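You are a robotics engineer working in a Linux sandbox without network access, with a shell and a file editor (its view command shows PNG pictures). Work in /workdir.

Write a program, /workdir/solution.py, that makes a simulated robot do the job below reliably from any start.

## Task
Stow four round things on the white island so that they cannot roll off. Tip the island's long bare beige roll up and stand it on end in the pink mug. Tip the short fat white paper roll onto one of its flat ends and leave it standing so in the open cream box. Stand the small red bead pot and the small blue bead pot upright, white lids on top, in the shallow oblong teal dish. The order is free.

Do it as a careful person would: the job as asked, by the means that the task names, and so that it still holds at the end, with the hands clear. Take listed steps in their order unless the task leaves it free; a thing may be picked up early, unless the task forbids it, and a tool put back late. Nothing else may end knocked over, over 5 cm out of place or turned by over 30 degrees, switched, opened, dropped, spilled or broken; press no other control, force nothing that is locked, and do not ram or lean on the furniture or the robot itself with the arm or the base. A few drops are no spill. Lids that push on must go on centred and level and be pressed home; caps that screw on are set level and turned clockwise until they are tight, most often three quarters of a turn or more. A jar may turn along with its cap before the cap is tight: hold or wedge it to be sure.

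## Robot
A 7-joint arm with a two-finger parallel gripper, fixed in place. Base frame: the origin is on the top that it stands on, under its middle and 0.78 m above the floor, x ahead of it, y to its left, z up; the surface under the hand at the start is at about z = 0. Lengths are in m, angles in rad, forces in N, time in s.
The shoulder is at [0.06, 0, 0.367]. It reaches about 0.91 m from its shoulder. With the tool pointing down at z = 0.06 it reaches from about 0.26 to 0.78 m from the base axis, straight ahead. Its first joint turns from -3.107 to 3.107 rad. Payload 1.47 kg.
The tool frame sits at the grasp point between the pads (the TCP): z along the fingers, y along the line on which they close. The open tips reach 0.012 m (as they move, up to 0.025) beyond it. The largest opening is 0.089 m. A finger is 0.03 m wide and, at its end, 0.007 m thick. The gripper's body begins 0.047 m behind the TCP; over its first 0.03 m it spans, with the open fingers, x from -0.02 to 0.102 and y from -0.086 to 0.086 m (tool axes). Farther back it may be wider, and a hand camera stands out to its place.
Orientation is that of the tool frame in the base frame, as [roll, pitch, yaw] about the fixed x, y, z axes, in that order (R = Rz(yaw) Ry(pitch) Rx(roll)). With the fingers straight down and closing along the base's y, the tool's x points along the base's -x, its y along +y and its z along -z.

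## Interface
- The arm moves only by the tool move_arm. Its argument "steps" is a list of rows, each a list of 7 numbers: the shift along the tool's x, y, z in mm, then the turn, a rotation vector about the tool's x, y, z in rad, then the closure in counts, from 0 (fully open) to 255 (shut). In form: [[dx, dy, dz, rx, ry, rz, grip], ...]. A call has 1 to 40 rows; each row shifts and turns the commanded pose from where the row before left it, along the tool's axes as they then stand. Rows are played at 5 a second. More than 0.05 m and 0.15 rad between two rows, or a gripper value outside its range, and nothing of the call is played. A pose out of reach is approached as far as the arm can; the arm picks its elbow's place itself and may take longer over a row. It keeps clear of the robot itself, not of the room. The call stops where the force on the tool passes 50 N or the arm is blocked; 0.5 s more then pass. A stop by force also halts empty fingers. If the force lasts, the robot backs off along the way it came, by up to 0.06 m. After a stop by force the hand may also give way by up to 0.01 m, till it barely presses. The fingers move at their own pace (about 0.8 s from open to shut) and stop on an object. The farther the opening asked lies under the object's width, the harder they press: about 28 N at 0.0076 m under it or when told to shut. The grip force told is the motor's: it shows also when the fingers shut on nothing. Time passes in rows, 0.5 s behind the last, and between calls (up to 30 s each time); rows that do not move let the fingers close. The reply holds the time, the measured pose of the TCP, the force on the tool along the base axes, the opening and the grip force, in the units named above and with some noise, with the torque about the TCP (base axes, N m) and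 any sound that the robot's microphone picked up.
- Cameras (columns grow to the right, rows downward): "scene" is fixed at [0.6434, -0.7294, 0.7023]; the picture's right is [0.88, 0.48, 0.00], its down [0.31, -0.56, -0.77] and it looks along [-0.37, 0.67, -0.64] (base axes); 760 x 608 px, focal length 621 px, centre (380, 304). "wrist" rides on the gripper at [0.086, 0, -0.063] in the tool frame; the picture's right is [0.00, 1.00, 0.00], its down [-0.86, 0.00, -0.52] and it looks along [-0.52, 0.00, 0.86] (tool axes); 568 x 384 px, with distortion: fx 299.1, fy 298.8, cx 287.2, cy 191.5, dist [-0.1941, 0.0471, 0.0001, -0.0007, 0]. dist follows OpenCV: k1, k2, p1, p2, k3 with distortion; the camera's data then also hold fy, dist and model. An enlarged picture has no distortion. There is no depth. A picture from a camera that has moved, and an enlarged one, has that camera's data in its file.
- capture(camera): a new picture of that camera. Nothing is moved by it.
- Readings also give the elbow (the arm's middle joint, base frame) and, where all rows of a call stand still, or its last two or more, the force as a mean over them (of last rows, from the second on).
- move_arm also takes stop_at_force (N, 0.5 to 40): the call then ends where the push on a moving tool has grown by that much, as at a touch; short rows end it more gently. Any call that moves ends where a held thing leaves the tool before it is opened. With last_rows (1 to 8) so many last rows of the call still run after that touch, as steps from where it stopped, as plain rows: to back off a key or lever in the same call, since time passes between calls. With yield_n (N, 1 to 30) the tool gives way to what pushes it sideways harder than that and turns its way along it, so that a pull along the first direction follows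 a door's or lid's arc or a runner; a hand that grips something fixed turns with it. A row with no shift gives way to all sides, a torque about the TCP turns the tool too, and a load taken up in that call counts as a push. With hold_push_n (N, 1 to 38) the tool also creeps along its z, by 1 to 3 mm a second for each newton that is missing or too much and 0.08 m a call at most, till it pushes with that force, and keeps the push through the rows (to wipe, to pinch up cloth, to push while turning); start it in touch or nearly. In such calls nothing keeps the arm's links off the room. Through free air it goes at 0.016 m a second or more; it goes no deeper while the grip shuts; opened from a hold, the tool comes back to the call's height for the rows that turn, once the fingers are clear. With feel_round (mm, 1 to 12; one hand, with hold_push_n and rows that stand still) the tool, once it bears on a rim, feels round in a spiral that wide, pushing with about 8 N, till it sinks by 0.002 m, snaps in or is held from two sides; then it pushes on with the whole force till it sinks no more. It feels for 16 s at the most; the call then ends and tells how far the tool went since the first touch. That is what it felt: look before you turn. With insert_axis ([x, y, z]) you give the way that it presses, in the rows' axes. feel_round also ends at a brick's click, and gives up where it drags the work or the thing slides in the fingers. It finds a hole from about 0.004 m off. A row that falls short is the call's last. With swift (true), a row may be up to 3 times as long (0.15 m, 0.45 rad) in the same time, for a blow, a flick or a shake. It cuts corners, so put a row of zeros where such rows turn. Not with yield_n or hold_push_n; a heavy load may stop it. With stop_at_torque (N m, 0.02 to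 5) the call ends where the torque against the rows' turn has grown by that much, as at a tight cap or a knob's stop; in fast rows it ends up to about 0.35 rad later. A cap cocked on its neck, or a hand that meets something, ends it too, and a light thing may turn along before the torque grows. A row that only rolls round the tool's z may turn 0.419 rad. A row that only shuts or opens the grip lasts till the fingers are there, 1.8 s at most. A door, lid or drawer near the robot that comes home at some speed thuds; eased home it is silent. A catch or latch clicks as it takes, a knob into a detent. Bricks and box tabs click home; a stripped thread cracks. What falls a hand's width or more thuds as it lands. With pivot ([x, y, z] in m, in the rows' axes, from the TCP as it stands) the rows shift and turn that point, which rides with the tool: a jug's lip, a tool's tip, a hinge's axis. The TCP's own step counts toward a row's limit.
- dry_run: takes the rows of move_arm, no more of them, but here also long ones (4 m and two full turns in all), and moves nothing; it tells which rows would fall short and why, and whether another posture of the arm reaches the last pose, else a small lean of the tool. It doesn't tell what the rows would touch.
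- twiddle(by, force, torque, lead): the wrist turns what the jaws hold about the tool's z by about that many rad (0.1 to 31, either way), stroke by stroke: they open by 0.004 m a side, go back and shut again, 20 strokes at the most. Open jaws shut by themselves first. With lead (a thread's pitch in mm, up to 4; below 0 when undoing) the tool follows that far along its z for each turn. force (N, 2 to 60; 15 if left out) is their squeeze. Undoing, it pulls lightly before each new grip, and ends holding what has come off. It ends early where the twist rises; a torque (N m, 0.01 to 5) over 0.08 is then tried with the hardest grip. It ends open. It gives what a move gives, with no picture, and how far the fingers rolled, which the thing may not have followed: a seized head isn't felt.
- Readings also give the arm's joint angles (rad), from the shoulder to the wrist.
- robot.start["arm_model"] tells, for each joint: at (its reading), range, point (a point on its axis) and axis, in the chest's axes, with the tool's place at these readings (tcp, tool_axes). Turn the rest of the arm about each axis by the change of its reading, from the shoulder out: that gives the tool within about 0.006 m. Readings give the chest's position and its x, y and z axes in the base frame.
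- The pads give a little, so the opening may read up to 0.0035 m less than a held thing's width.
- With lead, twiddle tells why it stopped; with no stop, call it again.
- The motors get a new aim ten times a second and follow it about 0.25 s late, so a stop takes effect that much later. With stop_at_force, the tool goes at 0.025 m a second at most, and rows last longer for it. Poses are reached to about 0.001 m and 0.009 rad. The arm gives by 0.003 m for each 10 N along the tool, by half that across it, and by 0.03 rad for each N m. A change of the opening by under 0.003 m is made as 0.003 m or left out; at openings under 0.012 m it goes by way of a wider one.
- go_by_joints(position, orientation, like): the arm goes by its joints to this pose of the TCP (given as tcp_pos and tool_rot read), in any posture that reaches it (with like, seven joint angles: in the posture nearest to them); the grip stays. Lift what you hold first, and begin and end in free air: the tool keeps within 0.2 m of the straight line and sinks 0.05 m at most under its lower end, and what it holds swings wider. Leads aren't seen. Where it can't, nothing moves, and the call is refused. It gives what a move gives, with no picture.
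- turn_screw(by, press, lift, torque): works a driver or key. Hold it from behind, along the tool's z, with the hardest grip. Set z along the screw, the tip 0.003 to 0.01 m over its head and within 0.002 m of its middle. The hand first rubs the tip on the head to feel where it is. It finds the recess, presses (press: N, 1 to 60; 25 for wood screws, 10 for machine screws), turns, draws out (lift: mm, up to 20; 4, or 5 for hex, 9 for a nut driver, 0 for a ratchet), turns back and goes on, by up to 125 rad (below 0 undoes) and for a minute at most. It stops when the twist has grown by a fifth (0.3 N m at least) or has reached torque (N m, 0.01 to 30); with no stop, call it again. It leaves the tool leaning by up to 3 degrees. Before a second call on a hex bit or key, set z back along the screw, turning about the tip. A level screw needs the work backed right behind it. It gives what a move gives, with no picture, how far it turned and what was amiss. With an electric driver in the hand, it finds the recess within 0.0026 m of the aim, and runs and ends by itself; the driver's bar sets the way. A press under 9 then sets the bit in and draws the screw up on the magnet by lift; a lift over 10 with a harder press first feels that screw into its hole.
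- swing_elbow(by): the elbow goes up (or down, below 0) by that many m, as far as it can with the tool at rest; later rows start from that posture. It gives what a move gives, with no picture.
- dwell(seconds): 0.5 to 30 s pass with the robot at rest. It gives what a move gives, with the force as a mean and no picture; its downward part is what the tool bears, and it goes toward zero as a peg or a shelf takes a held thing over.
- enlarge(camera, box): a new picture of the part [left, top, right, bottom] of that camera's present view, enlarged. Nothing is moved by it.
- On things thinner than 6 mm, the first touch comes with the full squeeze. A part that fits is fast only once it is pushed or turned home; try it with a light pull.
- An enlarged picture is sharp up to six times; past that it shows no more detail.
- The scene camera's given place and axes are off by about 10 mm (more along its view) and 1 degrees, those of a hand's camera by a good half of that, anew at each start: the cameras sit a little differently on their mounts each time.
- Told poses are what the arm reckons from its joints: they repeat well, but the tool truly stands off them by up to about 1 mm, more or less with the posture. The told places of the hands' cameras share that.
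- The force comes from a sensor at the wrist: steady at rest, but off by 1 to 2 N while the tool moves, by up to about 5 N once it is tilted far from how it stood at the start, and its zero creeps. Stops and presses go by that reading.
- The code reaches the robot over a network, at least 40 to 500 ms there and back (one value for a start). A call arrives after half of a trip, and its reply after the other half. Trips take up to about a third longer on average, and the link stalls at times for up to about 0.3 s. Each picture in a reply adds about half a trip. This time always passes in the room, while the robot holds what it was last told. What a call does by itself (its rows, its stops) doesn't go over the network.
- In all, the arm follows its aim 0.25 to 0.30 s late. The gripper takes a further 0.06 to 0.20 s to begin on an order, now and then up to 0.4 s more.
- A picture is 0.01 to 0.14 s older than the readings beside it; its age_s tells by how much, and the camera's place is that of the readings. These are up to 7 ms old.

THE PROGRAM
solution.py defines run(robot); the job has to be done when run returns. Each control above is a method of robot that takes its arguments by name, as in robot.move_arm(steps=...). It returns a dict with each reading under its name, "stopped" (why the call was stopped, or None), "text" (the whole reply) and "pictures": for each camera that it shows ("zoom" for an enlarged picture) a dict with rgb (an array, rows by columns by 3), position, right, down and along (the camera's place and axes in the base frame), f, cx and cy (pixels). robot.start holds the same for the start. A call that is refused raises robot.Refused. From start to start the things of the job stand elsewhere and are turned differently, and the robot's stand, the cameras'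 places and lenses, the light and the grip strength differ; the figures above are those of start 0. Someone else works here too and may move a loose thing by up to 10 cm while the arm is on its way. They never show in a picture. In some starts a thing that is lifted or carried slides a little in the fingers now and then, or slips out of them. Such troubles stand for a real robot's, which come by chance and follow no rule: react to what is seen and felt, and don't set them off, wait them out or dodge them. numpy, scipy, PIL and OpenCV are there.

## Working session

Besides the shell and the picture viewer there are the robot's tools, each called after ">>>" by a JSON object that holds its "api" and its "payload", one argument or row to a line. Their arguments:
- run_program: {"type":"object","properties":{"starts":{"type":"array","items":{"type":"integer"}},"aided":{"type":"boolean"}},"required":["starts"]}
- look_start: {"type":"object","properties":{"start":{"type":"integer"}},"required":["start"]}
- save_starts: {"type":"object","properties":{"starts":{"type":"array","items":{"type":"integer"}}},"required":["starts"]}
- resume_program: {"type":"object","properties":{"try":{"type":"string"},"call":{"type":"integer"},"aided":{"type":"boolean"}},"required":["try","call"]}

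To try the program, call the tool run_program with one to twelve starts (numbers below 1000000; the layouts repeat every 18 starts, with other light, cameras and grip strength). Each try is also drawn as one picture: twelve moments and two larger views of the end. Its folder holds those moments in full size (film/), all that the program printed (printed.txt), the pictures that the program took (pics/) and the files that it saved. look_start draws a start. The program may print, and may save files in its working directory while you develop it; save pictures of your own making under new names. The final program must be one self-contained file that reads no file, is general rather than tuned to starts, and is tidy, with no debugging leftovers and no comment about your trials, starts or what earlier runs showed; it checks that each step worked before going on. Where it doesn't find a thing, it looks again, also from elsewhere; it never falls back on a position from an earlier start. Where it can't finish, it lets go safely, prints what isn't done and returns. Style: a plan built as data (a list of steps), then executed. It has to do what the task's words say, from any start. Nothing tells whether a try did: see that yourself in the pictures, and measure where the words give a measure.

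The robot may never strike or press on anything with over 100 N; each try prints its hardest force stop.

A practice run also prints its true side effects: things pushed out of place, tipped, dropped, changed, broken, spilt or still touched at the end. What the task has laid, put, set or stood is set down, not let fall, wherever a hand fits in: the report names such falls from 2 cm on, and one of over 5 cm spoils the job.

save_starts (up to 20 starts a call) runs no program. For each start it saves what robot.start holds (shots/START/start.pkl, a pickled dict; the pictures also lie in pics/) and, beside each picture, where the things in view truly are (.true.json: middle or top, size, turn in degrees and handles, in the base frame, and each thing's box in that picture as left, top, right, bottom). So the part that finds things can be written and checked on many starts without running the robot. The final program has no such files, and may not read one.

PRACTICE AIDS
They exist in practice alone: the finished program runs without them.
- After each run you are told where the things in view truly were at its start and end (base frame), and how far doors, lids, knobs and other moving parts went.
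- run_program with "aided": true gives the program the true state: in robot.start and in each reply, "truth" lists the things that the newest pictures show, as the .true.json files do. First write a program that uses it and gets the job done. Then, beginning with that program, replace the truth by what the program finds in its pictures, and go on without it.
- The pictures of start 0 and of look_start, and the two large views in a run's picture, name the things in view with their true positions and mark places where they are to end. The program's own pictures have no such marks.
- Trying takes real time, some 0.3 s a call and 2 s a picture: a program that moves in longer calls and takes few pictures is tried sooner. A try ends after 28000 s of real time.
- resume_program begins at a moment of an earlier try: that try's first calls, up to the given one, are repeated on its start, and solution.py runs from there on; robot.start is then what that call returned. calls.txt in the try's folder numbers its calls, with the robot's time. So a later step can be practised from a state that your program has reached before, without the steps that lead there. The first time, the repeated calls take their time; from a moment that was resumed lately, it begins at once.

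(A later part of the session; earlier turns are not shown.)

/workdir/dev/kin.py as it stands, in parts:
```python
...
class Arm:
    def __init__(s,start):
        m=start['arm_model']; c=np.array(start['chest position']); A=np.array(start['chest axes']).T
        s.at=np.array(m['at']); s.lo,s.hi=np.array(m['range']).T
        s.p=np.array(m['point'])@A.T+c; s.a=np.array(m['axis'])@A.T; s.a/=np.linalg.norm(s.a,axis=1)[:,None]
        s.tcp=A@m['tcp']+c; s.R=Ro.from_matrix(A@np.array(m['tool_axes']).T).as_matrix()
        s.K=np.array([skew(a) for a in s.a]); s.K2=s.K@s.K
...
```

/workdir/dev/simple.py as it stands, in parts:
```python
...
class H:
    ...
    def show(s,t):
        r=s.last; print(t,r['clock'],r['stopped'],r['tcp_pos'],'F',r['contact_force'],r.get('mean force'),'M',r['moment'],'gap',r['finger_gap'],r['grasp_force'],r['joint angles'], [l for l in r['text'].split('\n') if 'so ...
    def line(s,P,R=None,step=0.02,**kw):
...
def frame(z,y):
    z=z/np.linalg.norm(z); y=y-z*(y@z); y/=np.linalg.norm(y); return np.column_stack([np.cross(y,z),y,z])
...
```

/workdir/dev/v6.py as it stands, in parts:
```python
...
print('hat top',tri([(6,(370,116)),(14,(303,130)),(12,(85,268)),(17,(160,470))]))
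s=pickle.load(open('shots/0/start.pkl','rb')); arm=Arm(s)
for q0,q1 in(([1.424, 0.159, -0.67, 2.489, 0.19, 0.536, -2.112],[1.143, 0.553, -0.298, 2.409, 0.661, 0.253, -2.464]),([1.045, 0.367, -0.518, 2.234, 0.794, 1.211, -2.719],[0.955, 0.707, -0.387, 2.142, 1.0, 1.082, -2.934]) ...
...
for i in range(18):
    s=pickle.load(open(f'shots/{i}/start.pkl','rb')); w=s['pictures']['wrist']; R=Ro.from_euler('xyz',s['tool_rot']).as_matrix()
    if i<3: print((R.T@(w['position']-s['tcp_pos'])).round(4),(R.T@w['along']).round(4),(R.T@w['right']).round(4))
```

```bash
mkdir -p /workdir/src && cd /workdir && cat > src/p1_base.py <<'E'
"""Stows four round things: the long roll in the mug, the paper roll in the box, two bead pots in the dish.

The things are found by fitting their shapes to the pictures of both cameras, which also calibrates the
cameras. Whatever else stands on the island is carved out of the same pictures as a height map. Each step
of PLAN is then planned against that model, carried out, and checked in new pictures.
Lengths are in m and angles in rad; a pose is a 4 x 4 matrix in the base frame.
"""
from dataclasses import dataclass, replace
from functools import cached_property

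import cv2
import numpy as np
from scipy import ndimage
from scipy.spatial import Delaunay
from scipy.spatial.transform import Rotation

# ---------------------------------------------------------------------------------------------- the job

PLAN = [
    {"thing": "red pot", "into": "dish"},
    {"thing": "blue pot", "into": "dish"},
    {"thing": "paper roll", "into": "box"},
    {"thing": "long roll", "into": "mug"},
]


@dataclass(frozen=True)
class Prism:
    """A rounded rectangle, drawn out along its own z from low to high."""
    half_x: float
    half_y: float
    corner: float
    low: float
    high: float
    shift_x: float = 0.0

    def distance(self, points):
        x = np.abs(points[..., 0] - self.shift_x) - self.half_x + self.corner
        y = np.abs(points[..., 1]) - self.half_y + self.corner
        side = np.hypot(np.maximum(x, 0), np.maximum(y, 0)) + np.minimum(np.maximum(x, y), 0) - self.corner
        end = np.maximum(self.low - points[..., 2], points[..., 2] - self.high)
        return np.hypot(np.maximum(side, 0), np.maximum(end, 0)) + np.minimum(np.maximum(side, end), 0)


def cylinder(radius, low, high):
    return Prism(radius, radius, radius, low, high)


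@dataclass(frozen=True)
class Kind:
    """A thing's shape about its own middle, with z along the axis that is upright when it is stowed."""
    body: Prism
    colour: str
    hollow: Prism = None
    handle: Prism = None
    coloured: Prism = None
    has_top: bool = False

    @property
    def reach(self):
        return float(np.linalg.norm([self.body.half_x, self.body.half_y, self.body.high]))

    def distance(self, points):
        d = self.body.distance(points)
        if self.handle:
            d = np.minimum(d, self.handle.distance(points))
        return np.maximum(d, -self.hollow.distance(points)) if self.hollow else d


def bead_pot(colour):
    return Kind(cylinder(0.018, -0.032, 0.032), colour, coloured=cylinder(0.017, -0.032, 0.021), has_top=True)


KINDS = {
    "dish": Kind(Prism(0.085, 0.065, 0.012, -0.0125, 0.0125), "teal", Prism(0.080, 0.060, 0.008, -0.0085, 1)),
    "mug": Kind(cylinder(0.039, -0.0475, 0.0475), "pink", cylinder(0.035, -0.0405, 1),
                handle=Prism(0.022, 0.008, 0.004, -0.028, 0.038, 0.056)),
    "box": Kind(Prism(0.055, 0.055, 0.003, -0.0225, 0.0225), "cream", Prism(0.052, 0.052, 0.001, -0.0195, 1)),
    "red pot": bead_pot("red"),
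    "blue pot": bead_pot("blue"),
    "long roll": Kind(cylinder(0.021, -0.135, 0.135), "beige"),
    "paper roll": Kind(cylinder(0.033, -0.040, 0.040), "white"),
}


class Trouble(Exception):
    """A part of a step did not work."""


# ---------------------------------------------------------------------------------------------- geometry

EAST, NORTH, UP = np.eye(3)


def dot(a, b):
    return np.einsum("...i,...i->...", a, b)


def norm(v):
    return np.sqrt(dot(v, v))


def unit(v):
    return v / np.maximum(norm(v), 1e-12)[..., None]


def turned(v, axis, angle):
    """Turns v about an axis that is square to it."""
    angle = np.asarray(angle)[..., None]
    return np.cos(angle) * v + np.sin(angle) * np.cross(axis, v)


def angle_about(axis, a, b):
    return np.arctan2(dot(np.cross(a, b), axis), dot(a, b))


def wrapped(angle):
    return (angle + np.pi) % (2 * np.pi) - np.pi


def pose_of(origin, x, z):
    """The pose(s) with this origin and z axis, and an x axis as near to x as can be."""
    origin, x, z = np.broadcast_arrays(np.asarray(origin, float), x, z)
    z = unit(z)
    y = unit(np.cross(z, x))
    pose = np.zeros(origin.shape[:-1] + (4, 4))
    pose[..., :3, :] = np.stack([np.cross(y, z), y, z, origin], axis=-1)
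    pose[..., 3, 3] = 1
    return pose


def shifted(pose, by):
    by = np.asarray(by, float)
    out = np.broadcast_to(pose, np.broadcast_shapes(pose.shape[:-2], by.shape[:-1]) + (4, 4)).copy()
    out[..., :3, 3] += by
    return out


def carried(pose, points):
    """Points given in a pose's axes, in the axes that the pose is given in."""
    return points @ np.swapaxes(pose[..., :3, :3], -1, -2) + pose[..., None, :3, 3]


def turn_between(a, b):
    """The rotation vector, in the base axes, that takes pose a's axes to pose b's."""
    return Rotation.from_matrix(b[..., :3, :3] @ np.swapaxes(a[..., :3, :3], -1, -2)).as_rotvec()


def grid_of(*ranges):
    """All combinations of the given values, as one flat array for each range."""
    return [g.ravel() for g in np.meshgrid(*ranges, indexing="ij")]


E
cat > src/p2_arm.py <<'E'
# ---------------------------------------------------------------------------------------------- the robot's body

OPEN_GAP = 0.0888
PAD_HALF_WIDTH, PAD_LENGTH = 0.015, 0.039

# Capsules round the links: link, two end points and a radius. A link's axes are its own joint's axis, the
# next joint's axis and their cross product; its origin is the next joint's point.
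LINK_CAPSULES = [
    (0, (-0.22, 0, 0), (0, 0, 0), 0.052),
    (0, (0, 0, 0), (0, 0.06, 0), 0.055),
    (1, (0.075, -0.293, 0), (0.075, -0.21, 0), 0.055),
    (1, (0.075, -0.21, 0), (0, -0.16, 0), 0.052),
    (1, (0, -0.16, 0), (0, -0.08, 0), 0.050),
    (2, (-0.08, 0, 0.052), (0, 0.02, 0), 0.055),
    (2, (0, 0.02, 0), (0, -0.065, 0), 0.052),
    (3, (-0.07, -0.343, 0.078), (-0.07, -0.25, 0), 0.048),
    (3, (-0.07, -0.25, 0), (0, -0.245, 0), 0.048),
    (4, (-0.245, 0, 0), (-0.145, 0, 0), 0.046),
    (4, (-0.145, 0, 0), (-0.07, -0.048, 0), 0.038),
    (4, (-0.07, -0.048, 0), (0, -0.045, 0), 0.038),
    (4, (0, -0.045, 0), (0, 0.03, 0), 0.044),
    (5, (0.015, -0.097, 0.076), (0, -0.1, 0), 0.046),
    (5, (0.01, -0.075, 0.06), (0, -0.05, 0.02), 0.035),
    (5, (0, -0.1, 0), (0, -0.02, 0), 0.042),
]

# The robot's stand: plate, foot and pole, each with the place of its middle.
STAND = [
    (Prism(0.142, 0.172, 0.002, 0.066, 0.102), (0, 0.04, 0)),
    (cylinder(0.125, 0, 0.07), (0, 0, 0)),
    (cylinder(0.047, 0.1, 0.125), (-0.1, 0.17, 0)),
    (cylinder(0.030, 0.1, 2.0), (-0.1, 0.17, 0)),
]


def balls_at(radius, xs, ys, zs):
    x, y, z = grid_of(xs, ys, zs)
    return np.column_stack([x, y, z, np.full(len(x), radius)])


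def balls_along(radius, a, b, spacing):
    count = int(np.ceil(norm(np.subtract(a, b)) / spacing)) + 1
    return np.column_stack([np.linspace(a, b, count), np.full(count, radius)])


# Balls (x, y, z, radius) that fill the gripper's body, the block on its back and the camera on its stalk.
PALM = np.vstack([
    balls_at(0.012, [-0.009, 0.019], np.linspace(-0.04, 0.04, 5), [-0.058]),
    balls_at(0.029, [0.004], [-0.025, 0, 0.025], [-0.08]),
    balls_at(0.036, [0.002], [-0.018, 0.018], [-0.11]),
    balls_at(0.041, [0], [-0.012, 0.012], [-0.14, -0.165]),
    balls_at(0.014, [-0.045], [-0.007, 0.007], [-0.09, -0.11]),
    balls_at(0.021, [0.0925], [0], [-0.082]),
    balls_along(0.008, (0.07, 0, -0.097), (0.045, 0, -0.114), 0.016),
])


def tip_reach(gap):
    """How far the finger tips stand beyond the TCP at this opening."""
    return np.sqrt(0.055 ** 2 - (gap / 2 - 0.009) ** 2) - 0.0301


def finger_balls(gap):
    inner, tip = gap / 2, tip_reach(gap)
    pivot = np.array([0, inner + 0.0115, tip - 0.045])
    knuckle = np.array([0, np.interp(gap, [0, 0.042, OPEN_GAP], [0.047, 0.065, 0.080]),
                        np.interp(gap, [0, 0.042, OPEN_GAP], [-0.044, -0.049, -0.068])])
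    one = np.vstack([
        balls_at(0.0035, [-0.0125, 0, 0.0125], [inner + 0.0035], tip - np.linspace(0.003, 0.0355, 4)),
        balls_at(0.005, [-0.004, 0.004], [inner + 0.009], tip - np.array([0.013, 0.024, 0.035])),
        balls_at(0.008, [-0.007, 0.007], [pivot[1]], [pivot[2]]),
        np.column_stack([np.linspace(pivot, knuckle, 4)[1:], np.full(3, 0.008)]),
        balls_at(0.009, [0], [(knuckle[1] + 0.045) / 2], [(knuckle[2] - 0.085) / 2]),
    ])
    return np.vstack([one, one * [1, -1, 1, 1]])


def hand_balls(gap):
    return np.vstack([finger_balls(gap), PALM])


def thing_balls(kind):
    """Balls that fill a round thing, in its own axes."""
    radius, half = kind.body.corner, kind.body.high
    around = np.linspace(0, 2 * np.pi, 12, endpoint=False)
    ring = (radius - 0.004) * np.column_stack([np.cos(around), np.sin(around)])
    rims = [np.column_stack([ring, np.full((12, 2), [end * (half - 0.004), 0.004])]) for end in (-1, 1)]
    return np.vstack([balls_along(radius, (0, 0, radius - half), (0, 0, half - radius), 0.016)] + rims)


def moved_balls(pose, balls):
    centres = carried(pose, balls[:, :3])
    return np.concatenate([centres, np.broadcast_to(balls[:, 3:], centres.shape[:-1] + (1,))], axis=-1)


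class Arm:
    """The arm's kinematics. Neighbouring joint axes are square to each other, so each joint's angle is the
    angle between the axis before it and the axis after it."""

    def __init__(self, start):
        model, chest = start["arm_model"], np.array(start["chest axes"])
        points = np.vstack([model["point"], model["tcp"]]) @ chest + start["chest position"]
        axes = unit(np.vstack([EAST, np.vstack([model["axis"], model["tool_axes"][0]]) @ chest]))
        self.low, self.high = np.array(model["range"]).T
        self.zero = np.array(model["at"]) - angle_about(axes[1:-1], axes[:-2], axes[2:])
        self.shoulder = points[0]
        frames = np.stack([axes[1:-1], axes[2:], np.cross(axes[1:-1], axes[2:])], axis=1)
        self.offsets = np.einsum("kij,kj->ki", frames, np.diff(points, axis=0))
        upper = self.offsets[1, 1] + self.offsets[2, 0] - 1j * self.offsets[2, 2]
        fore = self.offsets[3, 1] + self.offsets[4, 0] + 1j * self.offsets[3, 2]
        self.lengths, self.slants = np.abs([upper, fore]), np.angle([upper, fore])
        self.stretched = self.zero[3] + self.slants[0] - self.slants[1]
        chains = [(link, balls_along(r, a, b, r)) for link, a, b, r in LINK_CAPSULES]
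        self.balls = np.vstack([balls for _, balls in chains])
        self.link = np.concatenate([np.full(len(balls), link) for link, balls in chains])

    def frames(self, q):
        """The origins (.., 7, 3) and axes (.., 7, 3, 3) of the links."""
        q = np.asarray(q, float)
        before, own = (np.broadcast_to(v, q.shape[:-1] + (3,)) for v in (EAST, UP))
        point, origins, frames = self.shoulder, [], []
        for k in range(7):
            before, own = own, turned(before, own, q[..., k] - self.zero[k])
            frames.append(np.stack([before, own, np.cross(before, own)], axis=-2))
            point = point + self.offsets[k] @ frames[-1]
            origins.append(point)
        return np.stack(origins, axis=-2), np.stack(frames, axis=-3)

    def body(self, q):
        """The tool's pose and the balls round the links."""
        origins, frames = self.frames(q)
        centres = origins[..., self.link, :] + np.einsum("bi,...bij->...bj", self.balls[:, :3],
                                                         frames[..., self.link, :, :])
        radii = np.broadcast_to(self.balls[:, 3:], centres.shape[:-1] + (1,))
        tool = pose_of(origins[..., 6, :], frames[..., 6, 1, :], frames[..., 6, 0, :])
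        return tool, np.concatenate([centres, radii], axis=-1)

    def leeway(self, q):
        """How far a posture is from the joints' ends and from the stretched elbow."""
        return np.minimum(np.minimum(q - self.low, self.high - q).min(axis=-1), q[..., 3] - self.stretched - 0.1)

    def may_reach(self, poses):
        way = poses[..., :3, 3] - self.shoulder
        along = dot(way, poses[..., :3, 2])
        across = np.sqrt(np.maximum(dot(way, way) - along ** 2, 0))
        wrist = np.hypot(along - self.offsets[5, 1] - self.offsets[6, 0], across - abs(self.offsets[5, 2]))
        return wrist < self.lengths.sum() - 0.004

    def postures(self, poses, now):
        """Postures (n, m, 7) that reach each of n poses, with how awkward each is (inf where there is none)."""
        tool_x, a6, tcp = (poses[:, None, :3, k] for k in (0, 2, 3))
        a5 = turned(tool_x, a6, np.tile(np.linspace(-np.pi, np.pi, 60, endpoint=False), 2))
        side = np.repeat([1, -1], 60)
        wrist = tcp - (self.offsets[5, 1] + self.offsets[6, 0]) * a6 - self.offsets[5, 2] * np.cross(a5, a6)
        span, line = norm(wrist - self.shoulder), unit(wrist - self.shoulder)
        upper, fore = self.lengths
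        with np.errstate(invalid="ignore", divide="ignore"):
            rise = np.arccos((span ** 2 + upper ** 2 - fore ** 2) / (2 * span * upper)) + self.slants[0]
            fall = np.arccos((span ** 2 + fore ** 2 - upper ** 2) / (2 * span * fore)) - self.slants[1]
            square = a5 - dot(a5, line)[..., None] * line
            swivel = side * np.arccos(-dot(a5, line) / (np.tan(fall) * norm(square)))
        a3 = np.cross(line, turned(unit(square), line, swivel))
        a2, a4 = turned(line, a3, -rise), turned(line, a3, fall)
        a1 = unit(np.cross(UP, a2))
        families = []
        for a1 in (a1, -a1):
            axes = np.stack(np.broadcast_arrays(EAST, UP, a1, a2, a3, a4, a5, a6, tool_x), axis=-2)
            families.append(wrapped(self.zero + angle_about(axes[..., 1:-1, :], axes[..., :-2, :], axes[..., 2:, :])))
        q = np.concatenate(families, axis=1)
        leeway = self.leeway(q)
        sag = np.tile(np.maximum(0.7 + dot(turned(line, a3, np.pi / 2), UP), 0), 2)
        awkward = (1.5 * sag + 0.12 * norm(q - now) + 2 * np.maximum(0.4 - leeway, 0)
                   + 0.5 * np.maximum(np.abs(q[..., 2]) - 1.4, 0) + 0.3 * np.maximum(np.abs(q[..., 4]) - 1.8, 0))
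        return q, np.where(leeway > 0.1, awkward, np.inf)

    def follow(self, q, start, end):
        """The postures (n, steps, 7) that the arm takes on straight ways from postures q at poses start to
        poses end, and whether it gets there with leeway."""
        count = max(2, int(np.ceil(norm(end[..., :3, 3] - start[..., :3, 3]).max() / 0.015)))
        track, good = [q], np.ones(len(q), bool)
        for part in np.linspace(0, 1, count + 1)[1:]:
            aim = shifted(end, (1 - part) * (start[..., :3, 3] - end[..., :3, 3]))
            for _ in range(3):
                origins, frames = self.frames(q)
                tool = pose_of(origins[:, 6], frames[:, 6, 1], frames[:, 6, 0])
                error = np.hstack([aim[..., :3, 3] - origins[:, 6], turn_between(tool, aim)])
                points = np.concatenate([np.broadcast_to(self.shoulder, (len(q), 1, 3)), origins[:, :6]], axis=1)
                rates = np.concatenate([np.cross(frames[:, :, 0], origins[:, 6:] - points), frames[:, :, 0]], axis=2)
                gram = np.swapaxes(rates, 1, 2) @ rates + 1e-5 * np.eye(6)
                q = q + np.clip((rates @ np.linalg.solve(gram, error[..., None]))[..., 0], -0.3, 0.3)
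            good &= (norm(error) < 0.002) & (self.leeway(q) > 0.07) & (np.abs(q - track[-1]).max(axis=1) < 0.3)
            track.append(q)
        return np.stack(track, axis=1), good

    def own_room(self, links, hand):
        """How far the arm's outer parts (balls of the links and of the hand) keep from its inner ones."""
        def apart(a, b):
            squares = (dot(a[..., :3], a[..., :3])[..., None] + dot(b[..., :3], b[..., :3])[..., None, :]
                       - 2 * a[..., :3] @ np.swapaxes(b[..., :3], -1, -2))
            return (np.sqrt(np.maximum(squares, 0)) - a[..., 3, None] - b[..., None, :, 3]).min(axis=(-1, -2))

        inner = links[..., self.link <= 1, :]
        forearm = links[..., (self.link >= 2) & (self.link <= 4), :]
        return np.minimum.reduce([apart(links[..., self.link >= 4, :], inner), apart(hand, inner),
                                  apart(hand, forearm) + 0.01])


# ---------------------------------------------------------------------------------------------- free space

CELL = 0.01
MAP_LOW, MAP_SHAPE = np.array([-0.7, -1.1, 0.0]), (195, 220, 46)
UNSEEN_HEIGHT = 0.26


class Space:
    """What the robot must keep clear of: the island's top, its own stand, the known things and the clutter."""

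    def __init__(self, arm):
        self.arm = arm
        self.things = {}
        self.set_clutter(np.full(MAP_SHAPE[:2], UNSEEN_HEIGHT))

    def set_clutter(self, heights):
        self.heights = heights
        filled = (np.arange(MAP_SHAPE[2]) * CELL <= heights[..., None]) & (heights[..., None] > 0)
        self.clutter = CELL * (ndimage.distance_transform_edt(~filled) - ndimage.distance_transform_edt(filled) - 0.5)

    def clutter_distance(self, points):
        cells = (points - MAP_LOW) / CELL
        above = np.maximum(points[..., 2] - (MAP_SHAPE[2] - 1) * CELL, 0)
        return ndimage.map_coordinates(self.clutter, np.moveaxis(cells, -1, 0), order=1, mode="nearest") + above

    def room(self, balls, ignore=(), top=True, stand=True):
        """For each ball, how far it keeps from everything."""
        centres = balls[..., :3]
        d = self.clutter_distance(centres)
        if top:
            d = np.minimum(d, centres[..., 2])
        if stand:
            near = np.hypot(centres[..., 0], centres[..., 1] - 0.04) < 0.38
            d[near] = np.minimum.reduce([d[near]] + [p.distance(centres[near] - at) for p, at in STAND])
        for name, pose in self.things.items():
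            if name not in ignore:
                near = norm(centres - pose[:3, 3]) < KINDS[name].reach + 0.13
                d[near] = np.minimum(d[near], KINDS[name].distance((centres[near] - pose[:3, 3]) @ pose[:3, :3]))
        return d - balls[..., 3]

    def arm_room(self, q, hand):
        """How far the links keep from everything, and the robot from itself; also the hand's balls at q."""
        tool, links = self.arm.body(q)
        hand = moved_balls(tool, hand)
        outer = self.room(links[..., self.arm.link >= 1, :]).min(axis=-1)
        return np.minimum(outer, self.arm.own_room(links, hand)), hand

    def route(self, start, goal, hand, rng):
        """Postures between which the arm can go straight in its joints from start to goal, or None."""
        def rooms(corners, count):
            part = np.linspace(0, 1, count, endpoint=False)[:, None]
            q = corners[:, :-1, None] + part * np.diff(corners, axis=1)[:, :, None]
            q = np.concatenate([q.reshape(len(corners), -1, 7), corners[:, -1:]], axis=1)
            links, balls = self.arm_room(q, hand)
            strides = norm(np.diff(balls[..., :3], axis=1)).max(axis=-1)
            return np.minimum(links, self.room(balls).min(axis=-1)), strides

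        def shortfall(corners, count, wanted):
            room, strides = rooms(corners, count)
            gone = np.concatenate([np.zeros((len(corners), 1)), np.cumsum(strides, axis=1)], axis=1)
            needed = np.minimum(wanted, np.minimum(room[:, :1] + 0.1 * gone, room[:, -1:] + 0.1 * (gone[:, -1:] - gone)))
            return np.maximum(needed - room - 0.002, 0), gone[:, -1]

        best = np.linspace(start, goal, 4)
        if not shortfall(best[None], 20, 0.035)[0].any():
            return best[[0, -1]]
        spread = 0.3 + 0.15 * np.abs(goal - start)
        for attempt in range(16):
            corners = np.repeat(best[None], 60, axis=0)
            jitter = rng.normal(size=(59, 2, 7)) + rng.normal(size=(59, 1, 7))
            corners[1:, 1:3] += jitter * spread * rng.uniform(0.05, 1, (59, 1, 1)) ** 2
            corners[:, 1:3] = np.clip(corners[:, 1:3], self.arm.low + 0.15, self.arm.high - 0.15)
            corners[:, 1:3, 3] = np.maximum(corners[:, 1:3, 3], self.arm.stretched + 0.2)
            short, length = shortfall(corners, 9, 0.045)
            cost = length + 0.1 * norm(np.diff(corners, axis=1)).sum(axis=1) + 40 * short.max(axis=1) + 3 * short.sum(axis=1)
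            best = corners[np.argmin(cost)]
            if attempt >= 2 and not shortfall(best[None], 30, 0.03 if attempt < 8 else 0.018)[0].any():
                return best
        return None


# ---------------------------------------------------------------------------------------------- moving

class Driver:
    """Sends moves to the robot and keeps its latest readings."""

    def __init__(self, robot, space):
        self.robot, self.space, self.arm = robot, space, space.arm
        self.reading = robot.start
        self.closure = 0
        self.rng = np.random.default_rng(0)

    @property
    def pose(self):
        x, _, z = Rotation.from_euler("xyz", self.reading["tool_rot"]).as_matrix().T
        return pose_of(self.reading["tcp_pos"], x, z)

    @property
    def joints(self):
        return np.array(self.reading["joint angles"])

    @property
    def gap(self):
        return self.reading["finger_gap"]

    def grip(self, gap):
        self.closure = int(np.clip(round(255 * (1 - gap / 0.0905)) - 2, 0, 255)) if gap > 0 else 255
        self.reading = self.robot.move_arm(steps=[[0, 0, 0, 0, 0, 0, self.closure]])

    def slide(self, goal, stride=0.02, **options):
        """Goes straight to a pose. Tells why the move was stopped, if it was."""
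        start = self.pose
        way = start[:3, :3].T @ (goal[:3, 3] - start[:3, 3])
        turn = start[:3, :3].T @ turn_between(start, goal)
        count = int(np.clip(np.ceil(max(norm(way) / stride, norm(turn) / 0.08)), 1, 40))
        shifts = Rotation.from_rotvec(-np.arange(count)[:, None] * turn / count).apply(way * 1000 / count)
        steps = [[*shift.tolist(), *(turn / count).tolist(), self.closure] for shift in shifts]
        self.reading = self.robot.move_arm(steps=steps, **options)
        return self.reading["stopped"]

    def hop(self, goal):
        """Goes by the joints towards a posture, no farther than keeps the tool near a straight line."""
        start = self.joints
        for part in (1, 0.75, 0.5, 0.35, 0.25, 0.15):
            track = np.linspace(start, start + part * (goal - start), 9)
            tools = self.arm.body(track)[0]
            places = tools[:, :3, 3]
            bow = norm(places - np.linspace(places[0], places[-1], 9)).max()
            sink = places[[0, -1], 2].min() - places[:, 2].min()
            if np.abs(track[-1] - start).max() < 1.5 and bow < 0.06 and sink < 0.02:
                break
        orientation = Rotation.from_matrix(tools[-1, :3, :3]).as_euler("xyz")
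        self.reading = self.robot.go_by_joints(position=places[-1].tolist(), orientation=orientation.tolist(),
                                               like=track[-1].tolist())
        return part == 1, np.abs(self.joints - track[-1]).max() < 0.2

    def travel(self, goal, hand):
        """Goes to a posture along a clear route, for a hand (and load) that fills the given balls."""
        for _ in range(3):
            corners = self.space.route(self.joints, goal, hand, self.rng)
            if corners is None:
                raise Trouble("there is no clear way")
            corners, on_route = list(corners[1:]), True
            while corners and on_route:
                try:
                    arrived, on_route = self.hop(corners[0])
                except self.robot.Refused:
                    arrived = on_route = False
                else:
                    if self.reading["stopped"]:
                        raise Trouble(self.reading["stopped"])
                if arrived and on_route:
                    corners.pop(0)
            if not corners:
                return
        raise Trouble("the arm does not take the planned way")


E
cat > dev/t1.py <<'E'
import pickle,time,sys
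exec(open('src/p1_base.py').read()+open('src/p2_arm.py').read())
s=pickle.load(open('shots/0/start.pkl','rb')); arm=Arm(s)
print(arm.zero.round(4),arm.offsets.round(4),arm.stretched,len(arm.balls),len(hand_balls(0.05)))
T,b=arm.body(s['joint angles']); print(T.round(4),s['tcp_pos'])
rng=np.random.default_rng(0); Q=rng.uniform(arm.low+0.2,arm.high-0.2,(500,7)); Q[:,3]=rng.uniform(0.7,2.8,500)
T,_=arm.body(Q); t=time.time(); q,c=arm.postures(T,Q[0]); print(time.time()-t,np.isfinite(c).any(1).mean())
ok=np.isfinite(c); T2,_=arm.body(q[ok]); Tt=np.repeat(T[:,None],q.shape[1],1)[ok]; print(np.abs(T2-Tt).max())
sp=Space(arm); sp.set_clutter(np.zeros(MAP_SHAPE[:2])+(np.arange(220)==0)*0.01)
for q in ([0.3,1.3,-1.6,2.4,-2.5,0.7,-1.5],[0.1,1.3,-1.6,2.1,-1.9,1.1,-2.6],[0.3,1.3,-1.6,2.3,-2.5,0.9,-2.],[-0.3,1.3,-1.2,2.4,-2.8,1.1,-1.8],s['joint angles']):
    print(sp.arm_room(np.array([q]),hand_balls(OPEN_GAP))[0], arm.body(q)[0][:3,3].round(2))
T=pose_of([[0.5,0,0.1],[0.5,0,0.1],[0.3,0.3,0.05],[0.8,0,0.05]],np.array([[1,0,0.],[-1,0,0],[0,1,0],[1,0,0]]),np.array([[0,0,-1.]]*3+[[0.6,0,-0.8]]))
q,c=arm.postures(T,np.array(s['joint angles']))
for i in range(4): j=np.argmin(c[i]); print(q[i,j].round(2),c[i,j].round(2),arm.frames(q[i,j])[0][2].round(2))
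E
python3 dev/t1.py
```

```text
[ 4.7127e+00  1.0000e-04  0.0000e+00  0.0000e+00 -0.0000e+00  1.0000e-04
 -1.5707e+00] [[ 0.000e+00  0.000e+00  0.000e+00]
 [-0.000e+00  2.930e-01 -0.000e+00]
 [ 1.000e-04  0.000e+00 -5.250e-02]
 [ 0.000e+00  3.426e-01 -7.740e-02]
 [ 0.000e+00  0.000e+00  0.000e+00]
 [-0.000e+00  9.690e-02 -7.600e-02]
 [ 1.498e-01 -0.000e+00  0.000e+00]] 0.39950408729486686 54 75
[[-1.000e+00 -4.000e-04  3.000e-04  4.552e-01]
 [-4.000e-04  1.000e+00 -1.300e-03  8.410e-02]
 [-3.000e-04 -1.300e-03 -1.000e+00  3.089e-01]
 [ 0.000e+00  0.000e+00  0.000e+00  1.000e+00]] [0.4552, 0.0844, 0.3092]
0.13864421844482422 1.0
0.0001530103062215571
[0.02915253] [ 0.18 -0.55  0.43]
[0.03251833] [ 0.21 -0.56  0.59]
[0.02950816] [ 0.27 -0.56  0.49]
[0.02910572] [ 0.   -0.58  0.24]
[0.03141959] [0.46 0.08 0.31]
[ 1.    0.63 -0.96  2.29  0.89  0.66 -0.63] 0.33 [0.2  0.14 0.59]
[-0.86  0.53  0.81  2.31 -0.73  0.58 -2.62] 0.41 [ 0.2  -0.11  0.6 ]
[ 1.52  0.48 -0.5   2.48  0.79  0.32 -1.26] 0.29 [0.09 0.18 0.61]
[ 0.25  1.15 -0.21  1.34  1.18  0.06 -0.94] 0.44 [0.34 0.06 0.44]
```

```bash
cd /workdir && python3 - <<'E'
s=open('src/p2_arm.py').read()
s=s.replace('''        return np.minimum.reduce([apart(links[..., self.link >= 4, :], inner), apart(hand, inner),
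                                  apart(hand, forearm) + 0.01])''','''        wrist = links[..., (self.link >= 4) & (self.balls[:, 0] > -0.1), :]
        return np.minimum.reduce([apart(wrist, inner), apart(hand, inner), apart(hand, forearm) + 0.01])''')
open('src/p2_arm.py','w').write(s)
E
cat > dev/collect.py <<'E'
import pickle
def run(robot):
    s=robot.start; arm=Arm(s); space=Space(arm); d=Driver(robot,space); rng=np.random.default_rng(int(1e4*s['pictures']['scene']['age_s']))
    w=s['pictures']['wrist']; mount=np.linalg.inv(d.pose)@pose_of(w['position'],w['right'],w['along'])
    seen={}
    for t in s['truth']:
        if t['name'] in('bracelet roll','mug','till roll','sealed bead pot','sorting dish','small gift box'): seen[(t['name'],tuple(t['centre']))]=t
    lids=[t['centre'][:2] for t in s['truth'] if t['name']=='small gift box lid']
    P=np.array([k[1] for k in seen if list(k[1][:2]) not in lids])
    out=[('scene',s['pictures']['scene'],s['joint angles'],s['truth']),('wrist',w,s['joint angles'],s['truth'])]
    def cap(c):
        r=robot.capture(camera=c); out.append((c,r['pictures'][c],d.reading['joint angles'],r['truth']))
    hand=hand_balls(OPEN_GAP)
    try:
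        if d.pose[2,3]<0.36: d.slide(shifted(d.pose,[0,0,0.36-d.pose[2,3]]))
        dirs=[[unit(s['pictures']['scene']['position']-p)] for p in P]
        for k in range(8):
            n=600
            aim=P[rng.integers(len(P),size=n)]+rng.normal(size=(n,3))*[.08,.08,0]
            az=rng.uniform(-np.pi,np.pi,n); tilt=rng.uniform(0.1,0.75,n)
            back=turned(UP,turned(EAST,UP,az),tilt)
            cam=pose_of(aim+back*rng.uniform(0.42,0.6,(n,1)),turned(EAST,UP,rng.uniform(-np.pi,np.pi,n)),-back)
            tool=cam@np.linalg.inv(mount)
            ok=arm.may_reach(tool)&(space.room(moved_balls(tool,hand)).min(-1)>0.07)&(tool[:,2,2]<-0.5)
            cam,tool=cam[ok],tool[ok]
            loc=carried(np.linalg.inv(cam),P); x=loc[...,0]/loc[...,2]; y=loc[...,1]/loc[...,2]
            vis=(loc[...,2]>0)&(np.abs(x)<0.85)&(y>-0.55)&((y<0.15)|((np.abs(x)<0.3)&(y<0.5)))
            D=unit(cam[:,None,:3,3]-P)
            nov=np.stack([np.arccos((D[:,i]@np.array(dirs[i]).T).max(1).clip(-1,1)).clip(0,0.7)/len(dirs[i]) for i in range(len(P))],1)
            gain=(vis*nov*np.minimum(1,0.55/loc[...,2])).sum(1)
            q,c=arm.postures(tool,d.joints); j=c.argmin(1); q=q[np.arange(len(j)),j]; c=c.min(1)
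            score=gain/gain.max()-0.5*c
            for i in np.argsort(-score)[:10]:
                if space.arm_room(q[i][None],hand)[0][0]<0.04: continue
                try: d.travel(q[i],hand)
                except Trouble as e: print('trouble',e); continue
                for m in np.flatnonzero(vis[i]): dirs[m].append(D[i,m])
                cap('wrist')
                if k in(2,7): cap('scene')
                break
        print([len(x) for x in dirs],d.reading['clock'])
    finally: pickle.dump((s,out),open('out.pkl','wb'))
E
cat src/p1_base.py src/p2_arm.py dev/collect.py > solution.py
```

```text
(no output)
```

>>> {"api": "run_program", "payload": {
  "starts": [0,8],
  "aided": true
}}

```text
start 0: the program ran to its end; ended at 2 s after 1 calls; force stops 0; side effects: none; picture: runs/006_start0/film.png
truly, at the start (base frame, m): bracelet roll middle [0.277, 0.308, 0.021], turned 155.0 degrees; mug middle [0.469, -0.008, 0.048], turned -132.0 degrees; till roll middle [0.626, -0.004, 0.033], turned -134.0 degrees; small gift box middle [0.513, -0.151, 0.023], turned -71.0 degrees; sealed bead pot middle [0.381, -0.129, 0.032], turned -123.0 degrees; sorting dish middle [0.334, -0.335, 0.013], turned 4.0 degrees; sealed bead pot middle [0.219, -0.245, 0.032], turned 34.0 degrees; silk neckerchief middle [0.158, 0.062, 0.0], its own corners [[0.238, -0.093, 0.001], [0.313, 0.134, 0.001], [0.083, 0.211, 0.001], [0.009, -0.016, 0.001]], 100% lying open; sunglasses middle [0.699, -0.136, 0.024], turned 57.0 degrees
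truly, at the end (base frame, m): bracelet roll middle [0.277, 0.308, 0.021], turned 155.0 degrees; mug middle [0.469, -0.008, 0.048], turned -132.0 degrees; till roll middle [0.626, -0.004, 0.033], turned -134.0 degrees; small gift box middle [0.513, -0.151, 0.023], turned -71.0 degrees; sealed bead pot middle [0.381, -0.129, 0.032], turned -123.0 degrees; sorting dish middle [0.334, -0.335, 0.013], turned 4.0 degrees; sealed bead pot middle [0.219, -0.245, 0.032], turned 34.0 degrees; hat stretcher block middle [0.796, 0.259, 0.182], slid to 0.0 (shut -0.022, open 0.0)
truly, parts that move: hat stretcher block slides from -22 (shut) to 0 (open) mm: 0 at the start, 0 to 0 on the way, 0 at the end
[1, 1, 1, 1, 1, 1, 1] 1.5

start 8: the program ran to its end; ended at 1 s after 1 calls; force stops 0; side effects: none; picture: runs/006_start8/film.png
truly, at the start (base frame, m): bracelet roll middle [0.043, -0.239, 0.021], turned -146.0 degrees; mug middle [0.019, 0.332, 0.048], turned -95.0 degrees; till roll middle [0.31, 0.105, 0.033], turned 175.0 degrees; small gift box middle [0.198, 0.25, 0.023], turned 12.0 degrees; sealed bead pot middle [0.305, 0.19, 0.032], turned -41.0 degrees; sorting dish middle [0.439, 0.303, 0.013], turned -180.0 degrees; sealed bead pot middle [0.497, 0.062, 0.032], turned 107.0 degrees; sunglasses middle [0.105, 0.399, 0.024], turned -178.0 degrees; bangle middle [0.294, 0.46, 0.013], turned 124.0 degrees; bangle middle [0.382, 0.455, 0.013], turned 162.0 degrees; bangle middle [0.294, 0.543, 0.013], turned 65.0 degrees; bangle tray middle [0.38, 0.5, 0.013], turned 180.0 degrees; bangle middle [0.378, 0.546, 0.013], turned 72.0 degrees; bangle middle [0.462, 0.458, 0.013], turned 128.0 degrees; small gift box lid middle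 [0.01, 0.55, 0.039], turned 174.0 degrees; small gift box middle [0.01, 0.55, 0.023], turned 174.0 degrees
truly, at the end (base frame, m): bracelet roll middle [0.043, -0.239, 0.021], turned -146.0 degrees; mug middle [0.019, 0.332, 0.048], turned -95.0 degrees; till roll middle [0.31, 0.105, 0.033], turned 175.0 degrees; small gift box middle [0.198, 0.25, 0.023], turned 12.0 degrees; sealed bead pot middle [0.305, 0.19, 0.032], turned -41.0 degrees; sorting dish middle [0.439, 0.303, 0.013], turned -180.0 degrees; sealed bead pot middle [0.497, 0.062, 0.032], turned 107.0 degrees; sunglasses middle [0.105, 0.399, 0.024], turned -178.0 degrees; bangle middle [0.294, 0.46, 0.013], turned 124.0 degrees; bangle middle [0.382, 0.455, 0.013], turned 162.0 degrees; bangle middle [0.294, 0.543, 0.013], turned 65.0 degrees; bangle tray middle [0.38, 0.5, 0.013], turned 180.0 degrees; bangle middle [0.378, 0.546, 0.013], turned 72.0 degrees; bangle middle [0.462, 0.458, 0.013], turned 128.0 degrees; small gift box lid middle [0.01, 0.55, 0.039], turned 174.0 degrees
[1, 1, 1, 1, 1, 1, 1] 1.3
```

```bash
cd /workdir && cat > dev/mock.py <<'E'
import pickle,json,time,sys
def mock(i,G):
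    np=G['np']; Rotation=G['Rotation']
    s=pickle.load(open(f'shots/{i}/start.pkl','rb'))
    s['truth']=json.load(open(f'shots/{i}/pics/000_scene.true.json'))['things']
    arm=G['Arm'](s)
    class R:
        class Refused(Exception): pass
        start=s; q=np.array(s['joint angles']); n=0
        def rd(r):
            T=arm.body(r.q)[0]; r.n+=1
            return {'tcp_pos':T[:3,3].tolist(),'tool_rot':Rotation.from_matrix(T[:3,:3]).as_euler('xyz').tolist(),'joint angles':r.q.tolist(),'stopped':None,'clock':r.n,'finger_gap':0.0888}
        def go_by_joints(r,position,orientation,like): r.q=np.array(like); return r.rd()
        def move_arm(r,steps,**k):
            T0=arm.body(r.q)[0]; T=T0.copy()
            for st in steps:
                T[:3,3]+=T[:3,:3]@np.array(st[:3])/1000; T[:3,:3]=T[:3,:3]@Rotation.from_rotvec(st[3:6]).as_matrix()
            r.q=arm.follow(r.q[None],T0[None],T[None])[0][0,-1]; return r.rd()
        def capture(r,camera): return {'pictures':s['pictures'],'truth':s['truth']}
    return R()
if __name__=='__main__':
    G={}; exec(open('solution.py').read(),G)
    for i in map(int,sys.argv[1:]):
        t=time.time(); G['run'](mock(i,G)); print(i,round(time.time()-t,1))
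E
python3 - <<'E'
import pickle
exec(open('/workdir/src/p1_base.py').read()+open('/workdir/src/p2_arm.py').read())
s=pickle.load(open('/workdir/shots/0/start.pkl','rb')); arm=Arm(s); sp=Space(arm)
T,l=arm.body(np.array([[0,0.3,0,1.5,0,1.2,0]])); print(sp.room(l).round(2)[0][arm.link>=1], arm.own_room(l,moved_balls(T,hand_balls(0.08))))
E
```

```text
[0.05 0.09 0.12 0.13 0.15 0.18 0.18 0.19 0.2  0.2  0.22 0.25 0.25 0.27
 0.3  0.3  0.33 0.35 0.37 0.37 0.37 0.37 0.37 0.37 0.36 0.35 0.36 0.35
 0.35 0.34 0.34 0.33 0.33 0.32 0.32 0.32 0.32 0.32 0.33 0.31 0.3  0.29
 0.34 0.3  0.26] [0.03666905]
```

```bash
cd /workdir && python3 - <<'E'
s=open('src/p2_arm.py').read()
s=s.replace('''        forearm = links[..., (self.link >= 2) & (self.link <= 4), :]
        wrist = links[..., (self.link >= 4) & (self.balls[:, 0] > -0.1), :]
        return np.minimum.reduce([apart(wrist, inner), apart(hand, inner), apart(hand, forearm) + 0.01])''','''        at_wrist = (self.link >= 4) & (self.balls[:, 0] > -0.1)
        wrist, forearm = links[..., at_wrist, :], links[..., (self.link >= 2) & ~at_wrist, :]
        return np.minimum.reduce([apart(wrist, inner), apart(hand, inner), apart(hand, forearm) + 0.015])''')
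open('src/p2_arm.py','w').write(s)
E
cat src/p1_base.py src/p2_arm.py dev/collect.py > solution.py; python3 dev/mock.py 0 1 3 8 10 11; rm -f out.pkl
```

```text
[8, 9, 8, 9, 9, 7, 9] 16
0 0.7
[9, 9, 9, 9, 6, 8, 9] 10
1 0.6
[6, 7, 9, 9, 9, 8, 9] 12
3 0.5
[6, 8, 9, 9, 9, 9, 8] 16
8 0.7
trouble there is no clear way
[6, 7, 9, 9, 9, 8, 8] 13
10 2.1
[7, 9, 9, 8, 9, 9, 9] 13
11 0.6
```

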